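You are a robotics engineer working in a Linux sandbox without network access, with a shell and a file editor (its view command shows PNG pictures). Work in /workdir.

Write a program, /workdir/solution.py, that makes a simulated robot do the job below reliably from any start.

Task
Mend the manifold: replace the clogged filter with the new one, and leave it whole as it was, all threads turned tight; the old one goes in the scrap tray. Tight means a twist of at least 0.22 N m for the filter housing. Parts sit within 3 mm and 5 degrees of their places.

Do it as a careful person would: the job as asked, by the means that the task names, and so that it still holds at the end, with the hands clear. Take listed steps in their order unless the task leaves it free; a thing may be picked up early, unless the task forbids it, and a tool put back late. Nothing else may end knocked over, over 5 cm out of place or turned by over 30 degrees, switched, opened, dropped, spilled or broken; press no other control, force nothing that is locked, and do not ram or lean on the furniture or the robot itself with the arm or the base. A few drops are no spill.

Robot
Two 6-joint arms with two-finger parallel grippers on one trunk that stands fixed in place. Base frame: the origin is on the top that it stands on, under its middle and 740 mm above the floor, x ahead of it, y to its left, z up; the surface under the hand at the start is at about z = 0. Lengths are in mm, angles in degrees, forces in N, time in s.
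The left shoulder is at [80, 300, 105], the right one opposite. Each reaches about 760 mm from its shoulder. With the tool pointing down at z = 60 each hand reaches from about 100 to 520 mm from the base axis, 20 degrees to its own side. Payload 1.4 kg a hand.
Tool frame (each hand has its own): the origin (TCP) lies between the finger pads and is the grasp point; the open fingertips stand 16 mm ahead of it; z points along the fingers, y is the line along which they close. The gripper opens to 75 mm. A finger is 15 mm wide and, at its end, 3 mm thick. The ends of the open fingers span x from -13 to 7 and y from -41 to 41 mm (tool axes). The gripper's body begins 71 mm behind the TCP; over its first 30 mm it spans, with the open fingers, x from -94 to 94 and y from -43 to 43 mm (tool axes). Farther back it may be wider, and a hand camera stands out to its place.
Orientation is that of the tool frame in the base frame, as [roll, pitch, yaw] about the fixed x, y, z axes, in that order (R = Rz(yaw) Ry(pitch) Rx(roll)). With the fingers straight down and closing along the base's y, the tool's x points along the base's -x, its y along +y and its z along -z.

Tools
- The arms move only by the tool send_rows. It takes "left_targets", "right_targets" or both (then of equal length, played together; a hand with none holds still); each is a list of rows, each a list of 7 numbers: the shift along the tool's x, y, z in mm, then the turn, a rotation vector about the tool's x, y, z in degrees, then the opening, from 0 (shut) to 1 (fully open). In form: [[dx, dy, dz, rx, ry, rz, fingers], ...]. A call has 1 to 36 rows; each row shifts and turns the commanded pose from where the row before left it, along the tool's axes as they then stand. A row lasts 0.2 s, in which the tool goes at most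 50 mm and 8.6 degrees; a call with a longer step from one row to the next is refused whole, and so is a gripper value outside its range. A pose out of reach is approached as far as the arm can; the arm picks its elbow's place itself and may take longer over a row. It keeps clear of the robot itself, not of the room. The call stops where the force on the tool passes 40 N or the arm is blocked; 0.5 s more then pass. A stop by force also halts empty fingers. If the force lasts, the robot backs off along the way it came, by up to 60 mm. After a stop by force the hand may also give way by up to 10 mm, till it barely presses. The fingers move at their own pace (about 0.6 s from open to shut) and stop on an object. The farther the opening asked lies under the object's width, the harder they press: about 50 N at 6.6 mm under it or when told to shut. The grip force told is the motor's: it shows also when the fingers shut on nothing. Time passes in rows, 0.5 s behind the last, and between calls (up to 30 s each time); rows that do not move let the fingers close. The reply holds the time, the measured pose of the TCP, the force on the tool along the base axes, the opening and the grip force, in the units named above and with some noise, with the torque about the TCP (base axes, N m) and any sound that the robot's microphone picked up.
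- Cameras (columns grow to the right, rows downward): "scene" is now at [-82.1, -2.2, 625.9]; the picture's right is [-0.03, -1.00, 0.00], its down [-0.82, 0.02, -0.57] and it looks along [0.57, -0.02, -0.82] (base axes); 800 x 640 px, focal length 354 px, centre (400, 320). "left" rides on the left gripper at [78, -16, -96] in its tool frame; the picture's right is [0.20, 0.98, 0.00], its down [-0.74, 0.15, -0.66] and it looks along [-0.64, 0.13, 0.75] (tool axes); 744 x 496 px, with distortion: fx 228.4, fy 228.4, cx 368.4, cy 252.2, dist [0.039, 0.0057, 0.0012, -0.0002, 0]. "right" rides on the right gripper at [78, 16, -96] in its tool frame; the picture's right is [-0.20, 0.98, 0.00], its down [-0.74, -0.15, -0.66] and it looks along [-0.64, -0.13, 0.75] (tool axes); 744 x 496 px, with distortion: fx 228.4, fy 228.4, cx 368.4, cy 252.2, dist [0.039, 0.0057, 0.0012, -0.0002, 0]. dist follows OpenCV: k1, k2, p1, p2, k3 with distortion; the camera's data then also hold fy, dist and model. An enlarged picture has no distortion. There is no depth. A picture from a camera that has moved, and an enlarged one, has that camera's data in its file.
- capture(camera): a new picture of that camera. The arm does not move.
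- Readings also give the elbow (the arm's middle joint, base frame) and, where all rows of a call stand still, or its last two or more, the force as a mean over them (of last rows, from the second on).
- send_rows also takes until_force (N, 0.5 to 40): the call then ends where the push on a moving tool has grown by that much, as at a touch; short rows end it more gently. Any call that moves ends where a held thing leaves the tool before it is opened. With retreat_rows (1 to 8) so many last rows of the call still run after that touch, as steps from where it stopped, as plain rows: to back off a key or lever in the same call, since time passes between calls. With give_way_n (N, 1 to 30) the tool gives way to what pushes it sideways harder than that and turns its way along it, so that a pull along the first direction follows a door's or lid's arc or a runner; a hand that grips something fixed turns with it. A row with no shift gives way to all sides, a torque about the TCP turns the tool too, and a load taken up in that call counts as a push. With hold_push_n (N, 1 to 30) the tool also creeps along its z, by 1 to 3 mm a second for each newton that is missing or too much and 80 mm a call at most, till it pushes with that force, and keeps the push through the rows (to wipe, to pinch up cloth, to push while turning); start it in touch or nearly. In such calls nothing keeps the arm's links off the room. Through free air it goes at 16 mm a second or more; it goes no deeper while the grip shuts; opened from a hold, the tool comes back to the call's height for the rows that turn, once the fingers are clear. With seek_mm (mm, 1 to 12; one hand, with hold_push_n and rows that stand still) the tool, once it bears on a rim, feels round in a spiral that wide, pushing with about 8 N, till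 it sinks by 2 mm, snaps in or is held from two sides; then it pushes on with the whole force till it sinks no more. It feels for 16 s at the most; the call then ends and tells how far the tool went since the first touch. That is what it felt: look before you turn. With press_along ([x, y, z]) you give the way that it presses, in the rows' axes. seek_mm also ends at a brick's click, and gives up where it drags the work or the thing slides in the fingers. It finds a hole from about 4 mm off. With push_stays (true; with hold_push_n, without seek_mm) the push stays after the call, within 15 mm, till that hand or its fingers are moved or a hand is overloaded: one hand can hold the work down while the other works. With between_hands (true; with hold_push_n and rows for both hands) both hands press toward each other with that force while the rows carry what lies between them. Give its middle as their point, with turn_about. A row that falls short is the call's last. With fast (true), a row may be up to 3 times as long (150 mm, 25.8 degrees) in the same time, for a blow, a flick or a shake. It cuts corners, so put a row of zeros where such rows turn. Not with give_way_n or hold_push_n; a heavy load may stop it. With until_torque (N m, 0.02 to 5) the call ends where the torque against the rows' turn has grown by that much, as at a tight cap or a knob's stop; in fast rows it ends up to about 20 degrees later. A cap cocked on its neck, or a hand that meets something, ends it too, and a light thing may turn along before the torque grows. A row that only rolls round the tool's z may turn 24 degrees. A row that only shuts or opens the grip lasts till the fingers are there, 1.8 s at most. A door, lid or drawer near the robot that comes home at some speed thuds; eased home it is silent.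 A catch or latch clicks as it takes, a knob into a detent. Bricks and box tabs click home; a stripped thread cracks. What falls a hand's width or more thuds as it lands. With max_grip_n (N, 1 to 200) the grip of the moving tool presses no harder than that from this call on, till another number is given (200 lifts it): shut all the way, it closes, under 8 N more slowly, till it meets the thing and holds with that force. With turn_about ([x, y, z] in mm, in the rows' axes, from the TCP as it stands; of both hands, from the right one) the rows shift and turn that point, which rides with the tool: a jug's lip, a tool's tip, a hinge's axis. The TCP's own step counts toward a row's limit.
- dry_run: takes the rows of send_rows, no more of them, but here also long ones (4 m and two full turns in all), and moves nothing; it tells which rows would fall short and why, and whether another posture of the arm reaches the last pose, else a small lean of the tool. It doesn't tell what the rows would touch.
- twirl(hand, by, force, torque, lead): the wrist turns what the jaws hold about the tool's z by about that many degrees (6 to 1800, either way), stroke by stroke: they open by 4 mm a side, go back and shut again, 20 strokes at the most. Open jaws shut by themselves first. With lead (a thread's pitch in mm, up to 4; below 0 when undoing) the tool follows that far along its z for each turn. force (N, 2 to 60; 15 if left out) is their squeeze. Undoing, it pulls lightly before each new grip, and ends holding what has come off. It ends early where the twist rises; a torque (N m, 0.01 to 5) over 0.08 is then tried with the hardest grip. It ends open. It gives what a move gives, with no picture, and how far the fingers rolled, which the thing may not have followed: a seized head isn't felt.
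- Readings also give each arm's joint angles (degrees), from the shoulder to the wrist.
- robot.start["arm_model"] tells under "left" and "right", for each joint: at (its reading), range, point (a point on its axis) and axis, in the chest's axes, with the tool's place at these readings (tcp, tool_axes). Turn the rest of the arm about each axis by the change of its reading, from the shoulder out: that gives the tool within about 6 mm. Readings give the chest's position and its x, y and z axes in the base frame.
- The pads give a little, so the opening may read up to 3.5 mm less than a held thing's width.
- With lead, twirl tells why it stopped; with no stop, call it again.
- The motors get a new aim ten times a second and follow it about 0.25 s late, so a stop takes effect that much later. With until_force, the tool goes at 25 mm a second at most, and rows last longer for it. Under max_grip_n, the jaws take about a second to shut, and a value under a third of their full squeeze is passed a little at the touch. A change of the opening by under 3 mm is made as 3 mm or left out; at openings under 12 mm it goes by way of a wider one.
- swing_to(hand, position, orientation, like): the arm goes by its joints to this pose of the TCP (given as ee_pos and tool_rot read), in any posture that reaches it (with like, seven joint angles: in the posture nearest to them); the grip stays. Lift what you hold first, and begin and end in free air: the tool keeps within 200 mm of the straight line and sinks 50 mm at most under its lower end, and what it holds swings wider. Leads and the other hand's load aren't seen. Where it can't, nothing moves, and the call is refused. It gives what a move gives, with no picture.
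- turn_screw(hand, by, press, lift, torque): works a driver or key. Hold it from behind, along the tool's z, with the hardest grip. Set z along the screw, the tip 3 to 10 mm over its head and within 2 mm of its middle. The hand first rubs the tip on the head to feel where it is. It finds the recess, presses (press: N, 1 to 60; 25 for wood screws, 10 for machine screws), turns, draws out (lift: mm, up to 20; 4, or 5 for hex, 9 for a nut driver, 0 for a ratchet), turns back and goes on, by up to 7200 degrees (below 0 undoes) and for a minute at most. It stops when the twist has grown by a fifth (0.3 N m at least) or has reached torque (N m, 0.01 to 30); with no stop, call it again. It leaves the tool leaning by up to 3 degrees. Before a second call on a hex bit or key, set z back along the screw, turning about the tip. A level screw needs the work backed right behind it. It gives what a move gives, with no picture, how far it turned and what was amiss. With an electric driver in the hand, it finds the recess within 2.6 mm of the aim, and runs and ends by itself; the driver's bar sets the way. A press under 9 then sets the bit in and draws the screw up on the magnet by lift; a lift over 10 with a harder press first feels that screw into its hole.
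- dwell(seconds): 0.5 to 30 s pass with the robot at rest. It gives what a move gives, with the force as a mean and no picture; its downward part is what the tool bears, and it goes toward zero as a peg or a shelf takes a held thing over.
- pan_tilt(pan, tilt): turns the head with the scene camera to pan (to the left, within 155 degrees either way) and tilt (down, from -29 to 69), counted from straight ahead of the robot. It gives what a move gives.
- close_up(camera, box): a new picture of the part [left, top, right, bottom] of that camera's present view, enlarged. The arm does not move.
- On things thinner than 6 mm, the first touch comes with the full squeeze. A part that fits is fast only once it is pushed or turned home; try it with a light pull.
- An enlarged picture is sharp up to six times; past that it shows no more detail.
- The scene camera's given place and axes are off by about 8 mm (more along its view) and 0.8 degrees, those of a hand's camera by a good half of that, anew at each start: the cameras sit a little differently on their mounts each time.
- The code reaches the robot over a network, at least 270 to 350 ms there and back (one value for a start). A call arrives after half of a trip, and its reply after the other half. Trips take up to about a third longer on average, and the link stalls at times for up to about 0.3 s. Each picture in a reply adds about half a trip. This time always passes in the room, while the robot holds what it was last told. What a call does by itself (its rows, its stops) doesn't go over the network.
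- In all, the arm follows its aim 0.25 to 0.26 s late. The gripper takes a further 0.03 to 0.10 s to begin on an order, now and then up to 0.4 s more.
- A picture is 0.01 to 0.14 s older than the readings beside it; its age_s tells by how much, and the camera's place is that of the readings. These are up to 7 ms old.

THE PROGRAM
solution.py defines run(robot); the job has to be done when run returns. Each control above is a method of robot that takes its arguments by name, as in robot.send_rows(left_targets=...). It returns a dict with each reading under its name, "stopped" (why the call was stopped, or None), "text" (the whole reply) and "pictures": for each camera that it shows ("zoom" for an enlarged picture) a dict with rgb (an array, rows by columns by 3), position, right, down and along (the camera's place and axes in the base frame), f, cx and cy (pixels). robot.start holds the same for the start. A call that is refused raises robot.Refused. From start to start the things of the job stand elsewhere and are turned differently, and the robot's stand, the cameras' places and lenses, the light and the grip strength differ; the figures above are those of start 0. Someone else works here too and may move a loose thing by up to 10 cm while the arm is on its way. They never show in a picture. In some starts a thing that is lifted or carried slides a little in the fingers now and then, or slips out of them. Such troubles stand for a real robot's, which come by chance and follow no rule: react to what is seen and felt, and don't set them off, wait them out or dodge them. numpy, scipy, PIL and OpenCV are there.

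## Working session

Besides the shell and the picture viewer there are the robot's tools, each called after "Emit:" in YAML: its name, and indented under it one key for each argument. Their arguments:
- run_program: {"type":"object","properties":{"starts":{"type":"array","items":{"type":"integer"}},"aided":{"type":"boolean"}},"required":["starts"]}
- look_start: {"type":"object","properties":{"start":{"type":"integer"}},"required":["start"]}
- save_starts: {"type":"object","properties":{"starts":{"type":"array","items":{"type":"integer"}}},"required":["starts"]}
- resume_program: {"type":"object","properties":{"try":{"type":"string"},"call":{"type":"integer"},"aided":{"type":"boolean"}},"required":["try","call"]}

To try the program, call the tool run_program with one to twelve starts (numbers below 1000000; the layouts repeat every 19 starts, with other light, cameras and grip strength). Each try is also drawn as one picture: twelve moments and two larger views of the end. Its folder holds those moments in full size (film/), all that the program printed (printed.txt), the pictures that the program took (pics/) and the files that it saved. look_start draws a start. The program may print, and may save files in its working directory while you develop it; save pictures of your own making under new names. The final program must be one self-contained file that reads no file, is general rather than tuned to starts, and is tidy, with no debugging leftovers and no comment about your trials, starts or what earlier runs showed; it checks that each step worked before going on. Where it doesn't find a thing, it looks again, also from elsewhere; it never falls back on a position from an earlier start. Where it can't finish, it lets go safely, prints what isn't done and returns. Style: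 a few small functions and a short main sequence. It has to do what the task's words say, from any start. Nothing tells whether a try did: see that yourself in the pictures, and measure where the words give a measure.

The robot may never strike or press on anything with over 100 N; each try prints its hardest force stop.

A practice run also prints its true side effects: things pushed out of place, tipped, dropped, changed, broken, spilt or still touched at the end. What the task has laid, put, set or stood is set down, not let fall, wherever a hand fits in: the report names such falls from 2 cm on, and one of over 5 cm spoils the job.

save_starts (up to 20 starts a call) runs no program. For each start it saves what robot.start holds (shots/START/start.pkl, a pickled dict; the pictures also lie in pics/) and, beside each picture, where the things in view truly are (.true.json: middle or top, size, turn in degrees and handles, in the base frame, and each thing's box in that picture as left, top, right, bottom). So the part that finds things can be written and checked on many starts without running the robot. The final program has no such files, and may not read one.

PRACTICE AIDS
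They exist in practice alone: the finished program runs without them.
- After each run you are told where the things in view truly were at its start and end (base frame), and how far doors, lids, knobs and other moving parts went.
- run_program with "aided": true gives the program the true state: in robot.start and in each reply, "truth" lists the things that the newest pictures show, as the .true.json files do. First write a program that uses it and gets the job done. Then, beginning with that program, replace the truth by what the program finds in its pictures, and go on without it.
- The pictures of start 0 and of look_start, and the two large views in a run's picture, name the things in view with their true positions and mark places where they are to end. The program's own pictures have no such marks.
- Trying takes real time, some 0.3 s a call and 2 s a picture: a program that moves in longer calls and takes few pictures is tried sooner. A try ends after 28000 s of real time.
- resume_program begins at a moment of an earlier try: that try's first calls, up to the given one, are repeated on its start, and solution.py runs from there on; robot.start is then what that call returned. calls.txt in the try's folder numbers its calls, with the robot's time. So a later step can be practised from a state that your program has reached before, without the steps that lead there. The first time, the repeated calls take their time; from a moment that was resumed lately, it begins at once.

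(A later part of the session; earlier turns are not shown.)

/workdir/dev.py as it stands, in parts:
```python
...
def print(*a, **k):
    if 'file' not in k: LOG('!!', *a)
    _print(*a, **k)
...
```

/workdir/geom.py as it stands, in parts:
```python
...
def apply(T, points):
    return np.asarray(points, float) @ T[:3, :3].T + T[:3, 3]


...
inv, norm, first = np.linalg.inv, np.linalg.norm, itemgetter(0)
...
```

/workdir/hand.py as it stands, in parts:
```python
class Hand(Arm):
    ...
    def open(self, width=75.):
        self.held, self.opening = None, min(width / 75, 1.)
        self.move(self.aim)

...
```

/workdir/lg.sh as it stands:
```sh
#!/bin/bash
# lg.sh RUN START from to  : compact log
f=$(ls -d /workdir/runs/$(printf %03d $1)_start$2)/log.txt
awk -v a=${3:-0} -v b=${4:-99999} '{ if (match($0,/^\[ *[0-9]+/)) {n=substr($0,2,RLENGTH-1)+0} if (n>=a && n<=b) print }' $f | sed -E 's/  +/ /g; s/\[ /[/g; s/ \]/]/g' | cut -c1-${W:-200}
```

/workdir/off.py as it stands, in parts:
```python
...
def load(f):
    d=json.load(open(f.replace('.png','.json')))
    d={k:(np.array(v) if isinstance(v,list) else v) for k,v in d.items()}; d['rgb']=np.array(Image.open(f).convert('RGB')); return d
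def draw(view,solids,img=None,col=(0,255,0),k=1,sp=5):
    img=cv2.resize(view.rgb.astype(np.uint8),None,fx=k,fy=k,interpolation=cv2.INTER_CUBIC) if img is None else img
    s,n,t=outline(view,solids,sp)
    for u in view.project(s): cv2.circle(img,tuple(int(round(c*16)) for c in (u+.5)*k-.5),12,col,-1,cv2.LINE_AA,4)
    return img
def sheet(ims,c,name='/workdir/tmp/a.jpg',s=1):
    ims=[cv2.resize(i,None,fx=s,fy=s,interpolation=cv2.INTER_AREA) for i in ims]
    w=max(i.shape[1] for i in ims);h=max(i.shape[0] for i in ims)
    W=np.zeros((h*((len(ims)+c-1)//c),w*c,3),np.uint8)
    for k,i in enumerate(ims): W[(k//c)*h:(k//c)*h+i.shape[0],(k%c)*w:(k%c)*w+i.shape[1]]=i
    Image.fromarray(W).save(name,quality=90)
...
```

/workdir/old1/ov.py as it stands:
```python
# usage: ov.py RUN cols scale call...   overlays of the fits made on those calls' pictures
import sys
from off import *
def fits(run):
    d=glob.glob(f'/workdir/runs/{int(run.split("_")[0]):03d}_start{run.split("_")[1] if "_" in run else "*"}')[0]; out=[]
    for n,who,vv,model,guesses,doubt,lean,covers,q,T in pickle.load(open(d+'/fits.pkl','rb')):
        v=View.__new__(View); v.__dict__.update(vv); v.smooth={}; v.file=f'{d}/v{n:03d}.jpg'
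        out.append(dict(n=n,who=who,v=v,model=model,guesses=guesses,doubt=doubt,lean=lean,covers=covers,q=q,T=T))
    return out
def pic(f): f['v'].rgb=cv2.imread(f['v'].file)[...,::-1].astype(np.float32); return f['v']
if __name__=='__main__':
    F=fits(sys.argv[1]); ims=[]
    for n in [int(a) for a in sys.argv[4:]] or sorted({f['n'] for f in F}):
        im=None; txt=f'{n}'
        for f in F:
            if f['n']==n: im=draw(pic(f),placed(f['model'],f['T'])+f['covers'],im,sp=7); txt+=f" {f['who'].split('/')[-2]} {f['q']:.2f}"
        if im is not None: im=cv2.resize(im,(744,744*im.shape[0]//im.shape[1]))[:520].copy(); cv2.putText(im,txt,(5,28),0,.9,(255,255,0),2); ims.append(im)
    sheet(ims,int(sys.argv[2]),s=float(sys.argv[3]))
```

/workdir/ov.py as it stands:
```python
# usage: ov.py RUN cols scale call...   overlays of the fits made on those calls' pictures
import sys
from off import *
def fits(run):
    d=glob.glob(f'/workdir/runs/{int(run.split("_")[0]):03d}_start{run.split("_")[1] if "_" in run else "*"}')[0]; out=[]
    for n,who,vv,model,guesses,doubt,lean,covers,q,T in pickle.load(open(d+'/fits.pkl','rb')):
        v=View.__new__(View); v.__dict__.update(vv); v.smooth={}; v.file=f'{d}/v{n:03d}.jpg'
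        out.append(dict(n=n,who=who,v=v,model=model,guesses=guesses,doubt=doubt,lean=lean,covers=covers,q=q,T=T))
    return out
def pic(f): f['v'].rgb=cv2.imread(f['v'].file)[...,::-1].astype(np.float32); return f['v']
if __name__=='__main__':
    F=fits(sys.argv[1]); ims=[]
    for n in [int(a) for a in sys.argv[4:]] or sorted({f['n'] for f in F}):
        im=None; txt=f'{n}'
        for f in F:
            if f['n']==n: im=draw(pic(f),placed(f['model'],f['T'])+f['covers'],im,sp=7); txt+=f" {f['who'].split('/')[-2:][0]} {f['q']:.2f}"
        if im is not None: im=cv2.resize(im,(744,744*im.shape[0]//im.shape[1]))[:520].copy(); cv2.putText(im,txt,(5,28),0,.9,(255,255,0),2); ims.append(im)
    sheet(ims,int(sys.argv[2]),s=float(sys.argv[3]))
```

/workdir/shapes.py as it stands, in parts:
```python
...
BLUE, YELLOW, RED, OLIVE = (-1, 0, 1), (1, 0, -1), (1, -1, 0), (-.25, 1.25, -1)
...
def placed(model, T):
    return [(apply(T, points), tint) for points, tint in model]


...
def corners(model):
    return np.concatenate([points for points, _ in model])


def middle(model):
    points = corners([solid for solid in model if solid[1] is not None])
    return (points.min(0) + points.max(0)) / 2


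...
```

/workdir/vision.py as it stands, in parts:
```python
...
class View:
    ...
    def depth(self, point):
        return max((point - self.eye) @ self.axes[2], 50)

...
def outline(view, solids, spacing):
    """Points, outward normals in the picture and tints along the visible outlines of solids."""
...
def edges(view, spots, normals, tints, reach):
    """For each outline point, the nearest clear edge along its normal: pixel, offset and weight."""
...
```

```bash
cd /workdir; W=300 ./lg.sh 24 8 204 245 | grep -v "fit survey" | cut -d' ' -f1,3- | sed -E 's/ M \[.*\] w/ w/; s/ F \[[^]]*\]//' | cut -c1-230 | grep -v "close_in/reach" | head -40; python3 ov.py 24_8 3 0.62 $(./lg.sh 24 8 212 245 | grep " fit " | grep -v survey | sed -E 's/^\[([0-9]+).*/\1/' | uniq | tr '\n' ' ')
```

```text
[211 plan new filter 0.4s ('right', '[444.3 -264.7 19.5] z[0. -0. -57.3] x[-57.1 4.3 -0.] m24', '[186.6 -29.9 121.3] z[52.3 23.3 0.] x[0. 0. -57.3] m9')
[212 take/close_in/go_over r [446. -266.1 117.4] e [1.7 -1.5 2.4] [0.2 -0.9 0.3] w 74.1 0.1 
[213 take/close_in/go_over r [443.6 -266. 71.8] e [-0.7 -1.4 -3.2] [0.2 0.8 0.3] w 74.1 0.1 
[214 take/close_in/open r [443.7 -265.9 70.3] e [-0.6 -1.3 -4.7] [0.1 0.7 0.3] w 57.0 0.1 
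[215 fit take/close_in/see filter q=0.85 d=35 [430.7 -244.4 10.8] moved [5.4 18.8 -2.7] axis [57. -4.5 3.1]
[217 fit take/close_in/see filter q=0.76 d=12 [429.6 -243.7 11.7] moved [-1.1 0.7 0.9] axis [57.1 -4.5 2.9]
[219 fit take/close_in/see filter q=0.80 d=6 [428.4 -245.3 11.8] moved [-1.2 -1.6 0.1] axis [57. -4.7 3.]
[223 put_on/take/shut_on r [445.9 -247. 19.9] e [-0.4 0.7 -1.3] [-0.3 0. 0.2] w 25.4 18.7 
[224 put_on/take/reach r [444.7 -247.3 45.5] e [-2.6 0.5 -9.6] [-0.1 1. 0.3] w 25.4 19.1 
[225 put_on/take/reach r [448. -246.9 55.7] e [-1.6 0.8 -7.6] [0. 0.8 0.4] w 25.4 18.5 
[226 T newfil[427,-247,48]y-92t90
[226 fit take/see_held/see filter q=0.86 d=5 [430.2 -245.6 46.9] moved [0.4 -0.5 -1.7] axis [57.1 -3.7 3.2]
[227 put_on/go_over r [448.9 -246.5 141.5] e [-0.7 1.2 2.8] [0.2 -1.1 0.3] w 25.4 18.9 
[228 put_on/go_over r [176.4 -1.6 221.] e [1.2 2.1 -0.4] [-0.2 0.1 -0.1] w 25.4 18.5 
[229 T newfil[197,-4,188]y7t6
[229 fit sight/see_held/see filter q=0.73 d=5 [183.8 1.3 202.8] moved [0.6 -0. 0.1] axis [0.2 0.1 57.3]
[229 fit put_on/sight/see mani q=0.57 d=35 [138.8 -18.3 168.1] moved [-43.3 -17.1 25.2] axis [-1.4 1. 57.3]
[230 insert/line_up/reach r [130.2 -21.4 223.7] e [1.4 1. 2.2] [0. 0.2 0.] w 25.4 18.6 
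[231 insert/line_up/reach r [129.9 -20.7 224.4] e [1.3 0.3 5.3] [0.6 0.3 -0.1] w 25.4 19.2 
[232 insert/line_up/reach r [129.1 -20.3 220.] e [0.5 -0. 4.] [0.6 0.2 -0.2] w 25.4 19.3 
[233 insert/line_up/reach r [129.1 -19.7 217.9] e [-0.4 0.3 0.6] [-0. -0. -0.3] w 25.4 18.8 
[234 insert/line_up/reach r [129.8 -20.9 218.5] e [-0.5 -0.6 -2.3] [-0.7 -0.2 -0.3] w 25.4 18.7 
[235 insert/line_up/reach r [130.2 -20.5 220.] e [-0.4 -1.1 -3.6] [-1. -0.4 -0.1] w 25.4 17.8 
[236 T newfil[151,-21,189]y7t8
[236 fit sight/see_held/see filter q=0.72 d=5 [138. -18.1 201.5] moved [-0.1 -0.1 -0.] axis [-1.6 1. 57.3]
[236 fit line_up/sight/see mani q=0.53 d=5 [133.4 -24.7 172.1] moved [-5.4 -6.4 4.] axis [-1.6 1.3 57.3]
[237 insert/line_up/reach r [128.7 -22.5 223.4] e [3.8 2.6 -5.7] [-1. -0.8 0.6] w 25.4 18.8 ['right hand out of reach, approached as far as the arm can: row 1 (row 1: joint 5 at its end (1 is at the shoulder); short by 4.0 mm and 
[238 insert/line_up/reach r [128.6 -22.5 224.7] e [4.2 3.5 -0.6] [0.3 -0.2 0.6] w 25.4 17.8 ['right hand out of reach, approached as far as the arm can: row 1 (row 1: joint 5 at its end (1 is at the shoulder); short by 5.0 mm and 
[239 insert/line_up/reach r [129.1 -23.3 226.2] e [4.6 2.7 0.9] [0.7 -0.1 0.6] w 25.4 18.7 ['right hand out of reach, approached as far as the arm can: row 1 (row 1: joint 5 at its end (1 is at the shoulder); short by 5.0 mm and 1
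[240 insert/line_up/reach r [128.1 -24. 225.1] e [3.7 2. -0.2] [-0. -0.2 0.6] w 25.4 17.9 ['right hand out of reach, approached as far as the arm can: row 1 (row 1: joint 5 at its end (1 is at the shoulder); short by 5.0 mm and 1.
[241 insert/line_up/reach r [128.1 -24. 225.2] e [3.6 2. -0.1] [-0. -0.2 0.6] w 25.4 18.3 ['right hand out of reach, approached as far as the arm can: row 1 (row 1: joint 5 at its end (1 is at the shoulder); short by 4.0 mm and 1.
[242 insert/line_up/reach r [128. -24. 225.2] e [3.5 2. -0.1] [-0. -0.2 0.6] w 25.4 18.5 ['right hand out of reach, approached as far as the arm can: row 1 (row 1: joint 5 at its end (1 is at the shoulder); short by 4.0 mm and 1.0
[243 T newfil[149,-25,194]y8t8
[243 fit sight/see_held/see filter q=0.66 d=5 [136.2 -21.8 206.7] moved [0. -0.1 -0.] axis [-1.6 1. 57.3]
[243 fit line_up/sight/see mani q=0.48 d=5 [129.8 -28.1 174.3] moved [-3.6 -3.4 2.2] axis [-1.8 2. 57.2]
[244 insert/line_up/reach r [128. -24.4 225.4] e [7.6 4.2 -2.4] [0.9 0.2 0.9] w 25.4 18.1 ['right hand out of reach, approached as far as the arm can: row 1 (row 1: joint 5 at its end (1 is at the shoulder); short by 9.0 mm and 1.
[245 insert/line_up/reach r [128. -24.4 225.4] e [0. 0. 0.] [0. -0. -0.1] w 25.4 18.5 
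[245 !! Looking again: the right hand was held up.
[245 == survey [] unsure new held [None, 'new']
[245 !! Looking again: a pose is out of reach.
```

View /workdir/tmp/a.jpg

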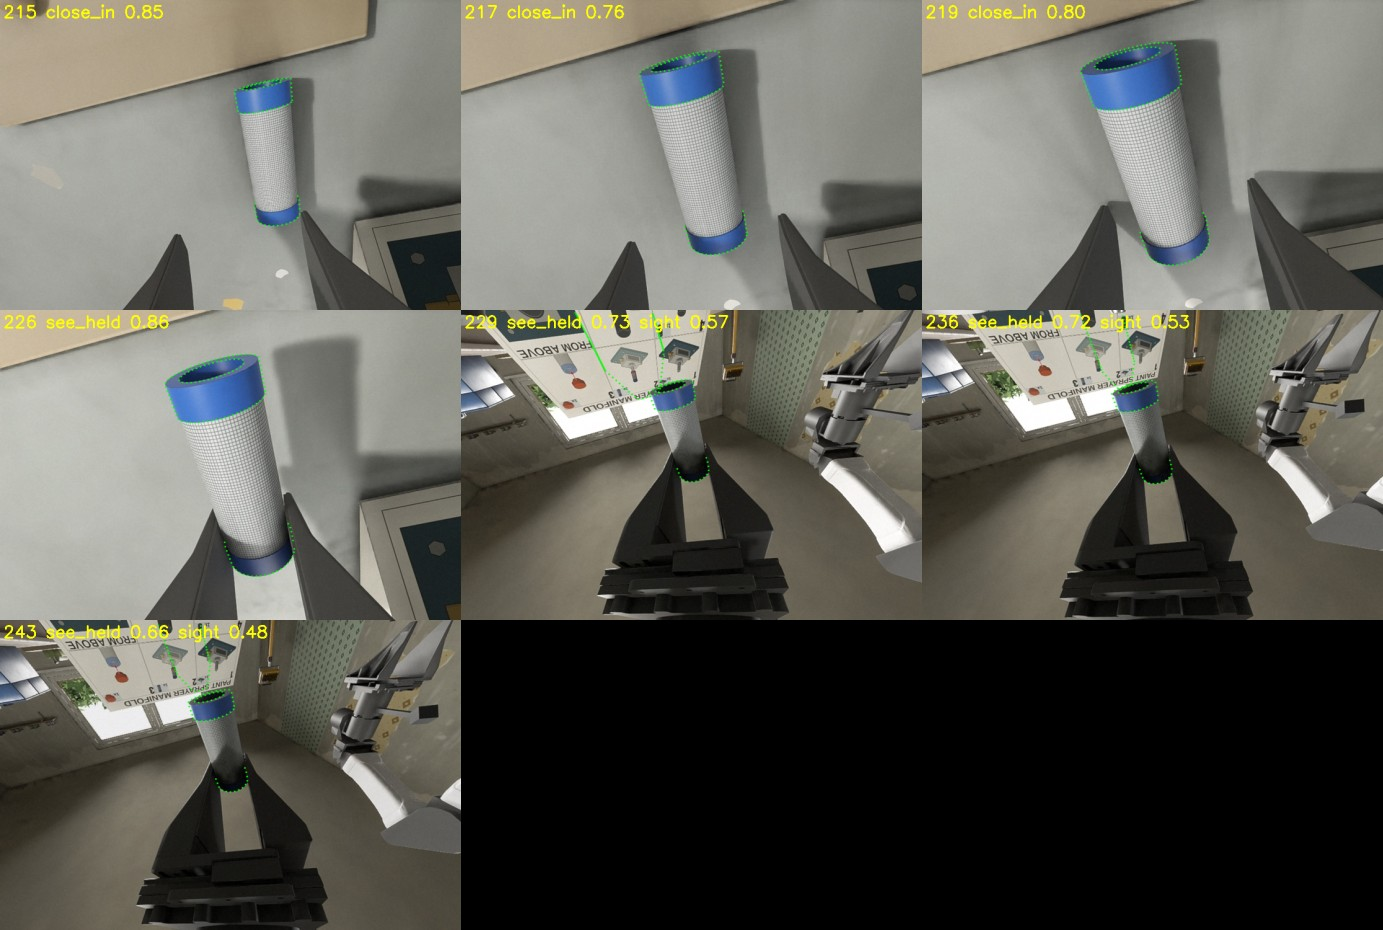

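```bash
cd /workdir && cat > t15.py <<'E'
from ov import *
import sys
def q_of(f,gamma,T=None):
    v=f['v']; model=f['model']; T=f['T'] if T is None else T
    scale=v.f/v.depth(apply(T,middle(model))); sp=np.clip(1.5*scale,2,6)
    spots,normals,tints=outline(v,placed(model,T)+f['covers'],sp)
    if len(spots)<12: return 0,0
    def contrast(uv,normals,tints,blur):
        if blur not in v.smooth: v.smooth[blur]=cv2.GaussianBlur(v.rgb,(0,0),.7*blur)
        inner,outer=(cv2.remap(v.smooth[blur],(uv+s*blur*normals).astype(np.float32),None,cv2.INTER_LINEAR,borderMode=cv2.BORDER_REPLICATE) for s in (-1,1))
        hue=(np.log((inner+10)/(outer+10))*tints).sum(-1)
        return .6*norm(inner-outer,axis=-1)*np.where(tints.any(-1),np.tanh(hue/.15),.5)*(130/((inner+outer).mean(-1)/2+20))**gamma
    v.contrast=contrast
    _,off,w=edges(v,spots,normals,tints,2.5)
    return float(np.mean(w*np.exp(-(off/max(1.8,.45*scale))**4))), len(spots)*sp/scale/norm(np.ptp(corners([s for s in model if s[1] is not None]),axis=0))
R=[]
for run in ('23_13','23_0','24_0','24_5','24_7','24_8','24_14','24_17'):
    F=fits(run); seen=set()
    for f in F:
        kind=(f['who'].split('/')[-2],len(f['model']),f['model'][0][1]==RED,f['model'][0][1]==BLUE)
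        key=(kind,tuple((f['T'][:3,3]/4).round()),round(f['q']*30))
        if key in seen or 'calib' in f['who']: continue
        seen.add(key); pic(f)
        name={1:'tray',2:'sto' if kind[2] else 'hou',5:'new' if kind[3] else 'old'}.get(len(f['model']),'mani')
        a,b=q_of(f,0),q_of(f,1)
        R.append((run,f['n'],name,kind[0],f['q'],a[0],b[0],a[1])); f['v'].rgb=None; f['v'].smooth={}
pickle.dump(R,open('tmp/q.pkl','wb'))
for name in ('mani','hou','sto','new','old','tray'):
    for who in sorted({r[3] for r in R if r[2]==name}):
        X=np.array([r[4:] for r in R if r[2]==name and r[3]==who]); pos=X[:,0]>.385
        s=lambda x:' '.join(f'{v:.2f}' for v in np.percentile(x,[0,10,50])) if len(x) else '-'
        t=lambda x:' '.join(f'{v:.2f}' for v in np.percentile(x,[50,90,100])) if len(x) else '-'
        print(f'{name:5}{who:11} pos {pos.sum():3} g0 {s(X[pos,1])} g1 {s(X[pos,2])} len {s(X[pos,3])} | neg {(~pos).sum():3} g0 {t(X[~pos,1])} g1 {t(X[~pos,2])}')
E
time python3 t15.py
```

```text
Traceback (most recent call last):
  File "/workdir/t15.py", line 20, in <module>
    kind=(f['who'].split('/')[-2],len(f['model']),f['model'][0][1]==RED,f['model'][0][1]==BLUE)
          ~~~~~~~~~~~~~~~~~~~^^^^
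IndexError: list index out of range

real	0m15.603s
user	0m20.851s
sys	0m1.113s
```

```bash
cd /workdir && sed -i "s/f\['who'\].split('\/')\[-2\]/f['who'].split('\/')[-2:][0]/" t15.py && time python3 t15.py
```

```text
mani check_seat  pos   6 g0 0.41 0.47 0.57 g1 0.49 0.55 0.67 len 2.63 2.82 3.46 | neg   0 g0 - g1 -
mani close_in    pos  60 g0 0.40 0.48 0.57 g1 0.48 0.57 0.66 len 2.43 3.04 3.82 | neg   0 g0 - g1 -
mani sight       pos  24 g0 0.42 0.46 0.59 g1 0.45 0.49 0.67 len 0.29 1.15 3.47 | neg   1 g0 0.36 0.36 0.36 g1 0.43 0.43 0.43
mani survey      pos  44 g0 0.38 0.49 0.54 g1 0.41 0.60 0.67 len 2.71 4.51 5.22 | neg 144 g0 0.14 0.26 0.38 g1 0.17 0.26 0.44
hou  check_seat  pos   2 g0 0.72 0.74 0.80 g1 0.77 0.78 0.84 len 2.49 2.49 2.50 | neg   0 g0 - g1 -
hou  close_in    pos   3 g0 0.84 0.85 0.88 g1 0.85 0.86 0.89 len 2.41 2.41 2.43 | neg   0 g0 - g1 -
hou  see_held    pos  21 g0 0.44 0.51 0.64 g1 0.46 0.61 0.73 len 2.06 2.22 2.48 | neg   3 g0 0.26 0.30 0.31 g1 0.36 0.36 0.37
hou  survey      pos  30 g0 0.37 0.40 0.65 g1 0.40 0.41 0.77 len 1.88 1.97 2.21 | neg 450 g0 0.26 0.34 0.38 g1 0.28 0.37 0.44
sto  check_seat  pos   1 g0 0.93 0.93 0.93 g1 0.95 0.95 0.95 len 1.24 1.24 1.24 | neg   0 g0 - g1 -
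sto  close_in    pos   3 g0 0.84 0.85 0.87 g1 0.91 0.91 0.92 len 2.14 2.15 2.18 | neg   2 g0 0.05 0.07 0.08 g1 0.06 0.08 0.09
sto  see_held    pos  24 g0 0.71 0.79 0.81 g1 0.76 0.79 0.85 len 1.34 2.07 2.12 | neg   0 g0 - g1 -
sto  survey      pos  44 g0 0.37 0.41 0.49 g1 0.37 0.41 0.54 len 1.20 2.20 2.38 | neg 122 g0 0.24 0.34 0.40 g1 0.26 0.36 0.41
new  check_seat  pos   3 g0 0.75 0.76 0.79 g1 0.75 0.77 0.85 len 1.84 1.92 2.24 | neg   0 g0 - g1 -
new  close_in    pos  15 g0 0.72 0.75 0.89 g1 0.74 0.76 0.92 len 2.24 2.28 2.43 | neg   0 g0 - g1 -
new  see_held    pos  23 g0 0.64 0.70 0.79 g1 0.68 0.71 0.86 len 1.81 2.14 2.26 | neg   0 g0 - g1 -
new  survey      pos  17 g0 0.08 0.67 0.91 g1 0.08 0.71 0.95 len 2.16 2.50 2.56 | neg  10 g0 0.10 0.20 0.21 g1 0.09 0.22 0.24
old  close_in    pos   7 g0 0.45 0.46 0.48 g1 0.56 0.56 0.57 len 3.03 3.07 3.10 | neg   0 g0 - g1 -
old  see_held    pos  15 g0 0.36 0.38 0.55 g1 0.46 0.49 0.62 len 2.81 2.86 2.90 | neg   5 g0 0.22 0.32 0.36 g1 0.27 0.42 0.49
old  survey      pos  10 g0 0.38 0.43 0.50 g1 0.50 0.51 0.54 len 2.58 2.59 2.77 | neg  33 g0 0.18 0.28 0.35 g1 0.19 0.29 0.39
tray set_down    pos   5 g0 0.82 0.83 0.86 g1 0.84 0.85 0.90 len 1.69 1.87 2.15 | neg   0 g0 - g1 -
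tray survey      pos  13 g0 0.62 0.67 0.84 g1 0.73 0.80 0.87 len 2.59 2.62 2.69 | neg   0 g0 - g1 -
tray take        pos   7 g0 0.83 0.85 0.91 g1 0.88 0.90 0.93 len 0.87 0.87 0.90 | neg   0 g0 - g1 -
real	0m33.123s
user	0m41.743s
sys	0m2.568s
```

```bash
cd /workdir && python3 - <<'E'
from ov import *
R=pickle.load(open('tmp/q.pkl','rb'))
sel=[r for r in R if r[3]=='survey' and r[2] in('hou','sto') and .385<r[4]<.65]
import collections; print(collections.Counter((r[0],r[2]) for r in sel))
sel=sel[::max(1,len(sel)//12)][:12]; ims=[]; C={}
for r in sel:
    F=C.setdefault(r[0],None) or fits(r[0]); C[r[0]]=F
    f=[f for f in F if f['n']==r[1]][0]; im=draw(pic(f),placed(f['model'],f['T']),None,sp=8); im=cv2.resize(im,(800,640))
    cv2.putText(im,f'{r[0]} {r[1]} {r[2]} {r[4]:.2f} {r[6]:.2f}',(5,40),0,1.3,(255,255,0),3); ims.append(im)
sheet(ims,4,s=.45)
E
```

```text
Counter({('24_0', 'sto'): 28, ('24_0', 'hou'): 10, ('24_14', 'sto'): 6, ('24_7', 'hou'): 3, ('24_14', 'hou'): 2})
```

View /workdir/tmp/a.jpg

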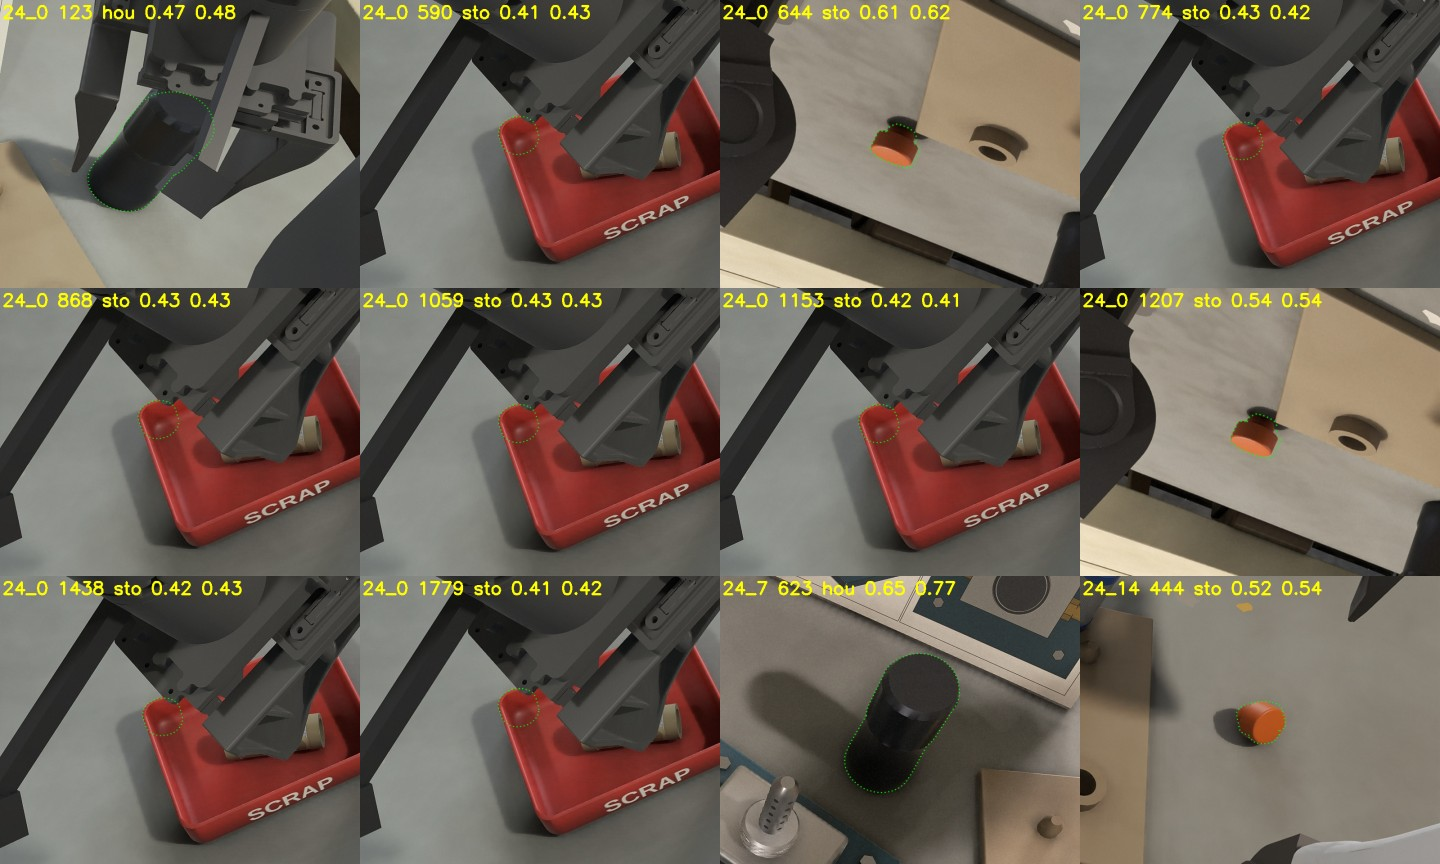

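```bash
cd /workdir && W=200 ./lg.sh 24 0 236 256 | grep -v "fit survey" | cut -d' ' -f1,3- | sed -E 's/ M \[.*\] w/ w/' | head -24; echo; for s in 0 5 7 8 14 17; do echo -n "$s: "; ./lg.sh 24 $s | grep comes_free | sed -E 's/^\[([0-9]+).* e \[[^ ]+ [^ ]+ ([^]]+)\].*/\1:\2/' | tr '\n' ' '; ./lg.sh 24 $s | grep -c "regrip/shut_on"; done
```

```text
[236 take/close_in/go_over l [270.3 -86.1 186.1] e [-1.1 0.7 3.1] [-0. -0.1 -0.3] F [-0.6 -0.9 1.5] w 75.0 0.1 
[237 take/close_in/open l [270.7 -85.9 183.6] e [-0.7 0.9 0.6] [0.1 0. -0.3] F [0.7 0. 0.5] w 57.0 0.0 
[238 fit take/close_in/see mani q=0.56 d=35 [267.2 -86.9 127.8] moved [-6.2 3.6 -1.2] axis [0.8 -1.6 57.3]
[239 take/close_in/reach l [268.2 -84.1 155.8] e [2. 0.5 0.1] [0.2 -0.1 0.8] F [0.7 -2.3 1.1] w 57.0 0.1 
[240 fit take/close_in/see mani q=0.55 d=12 [266.4 -87.5 128.4] moved [-0.8 -0.7 0.6] axis [0.9 -1.6 57.3]
[241 take/close_in/reach l [265. -84.5 120.6] e [2.5 0.3 -3.6] [0.9 0.2 0.5] F [0.5 -1.2 1.1] w 57.0 0.1 
[242 take/close_in/reach l [263.7 -83.4 123.7] e [1.8 0.5 -3.8] [0.6 0.3 0.3] F [1. -2. 1.2] w 57.0 0.1 
[243 fit take/close_in/see mani q=0.57 d=6 [267.6 -89.9 128.2] moved [1.2 -2.4 -0.2] axis [1.1 -2.1 57.2]
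[244 take/close_in/reach l [263.3 -84.4 128.6] e [-0.3 2.8 0.8] [0. 0.1 0.1] F [-0.4 1.2 0.5] w 57.0 0.0 
[245 take/close_in/reach l [264.8 -86.8 124.] e [-1. 2. 1.] [-0.1 0. -0.] F [-1.4 4.6 -2.3] w 57.0 0.1 
[246 scrap/take/shut_on l [265.6 -87.5 124.5] e [-0.2 1.3 1.5] [-0.1 0.1 0.] F [-1.1 0.8 0.2] w 25.8 18.8 
[247 scrap/take/reach l [265. -86.4 154.7] e [-0.7 0.8 0.5] [-0.2 0.1 -0.2] F [-1.2 5.1 -2.8] w 25.1 15.1 
[248 scrap/take/reach l [265.2 -85.7 188.] e [-1.1 1.1 0.8] [-0.1 0.1 -0.2] F [-1.7 2.9 -1.4] w 25.0 19.4 
[249 T clofil[259,-92,141]y-106t2
[249 fit take/see_held/see filter q=0.20 d=5 [264.2 -84.2 163.8] moved [-3.2 3.5 0.6] axis [1.7 -0.7 57.3]
[249 fit take/see_held/see filter q=0.22 d=15 [264.1 -83.9 170.7] moved [-3.3 3.7 7.5] axis [4. -3.1 57.1]
[249 !! Looking again: the old filter is not where it was.
[249 == survey [] unsure old held ['old', None]
[250 survey/clear_hands/go_over l [265.1 -85. 218.6] e [-1.2 1.7 1.6] [-0.2 0.1 -0.2] F [-1.1 3.1 -3.] w 25.0 19.2 
[251 survey/clear_hands/go_over l [244.6 385.1 201.4] e [3.4 0.7 0.4] [0.1 -0.1 0.2] F [-0.5 -0.4 -2.] w 25.0 19.1 
[252 survey/clear_hands/go_over l [241.4 384.4 160.9] e [0.2 -0. 0.9] [-0. 0.5 0.3] F [1.4 0.1 1.1] w 25.0 19.5 
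[253 T clofil[226,381,117]y-19t16

0: 85:-19.8 86:0.6 91:-5.6 92:-5.1 16
5: 86:-22.5 87:-0.6 92:-21.9 93:-0.8 98:-6.3 99:-6.6 17
7: 85:-21.4 86:0.2 91:-20.9 92:0.5 97:-7.4 98:-6.7 17
8: 88:-21.5 89:-0.2 94:-6.5 95:-5.3 16
14: 89:-20.7 90:0.8 95:-6.1 96:-5.5 16
17: 87:-20.8 88:0.2 93:-20.4 94:0.4 99:-6.5 100:-5.2 17
```

```bash
cd /workdir && ls && cat build.sh && wc -l head.py geom.py shapes.py models.py vision.py things.py arm.py hand.py bench.py job.py main.py dev.py 2>/dev/null; ls src 2>/dev/null
```

```text
__pycache__
arm.py
bench.py
build.sh
data
dev.py
dev0.py
e1.py
e10.py
e2.py
e3.py
e4.py
e5.py
e6.py
e7.py
e8.py
e9.py
geom.py
hand.py
head.py
job.py
kin.py
lg.sh
main.py
mis.sh
models.py
mont.py
off.py
old1
ov.py
pics
plot.py
res.sh
runs
shapes.py
shots
show_truth.py
solution.py
start0
t1.py
t10.py
t11.py
t12.py
t13.py
t14.py
t15.py
t2.py
t3.py
t4.py
t5.py
t6.py
t7.py
t8.py
t9.py
things.py
tmp
vision.py
#!/bin/bash
cd /workdir
P="head.py geom.py shapes.py models.py vision.py things.py arm.py hand.py bench.py job.py main.py"
if [ "$1" = final ]; then cat $P > solution.py; else cat $P dev.py $2 > solution.py; fi
python3 -m py_compile solution.py && wc -l solution.py
   10 head.py
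   49 geom.py
   41 shapes.py
   18 models.py
  162 vision.py
   97 things.py
   65 arm.py
  126 hand.py
  137 bench.py
  237 job.py
  114 main.py
   84 dev.py
 1140 total
```

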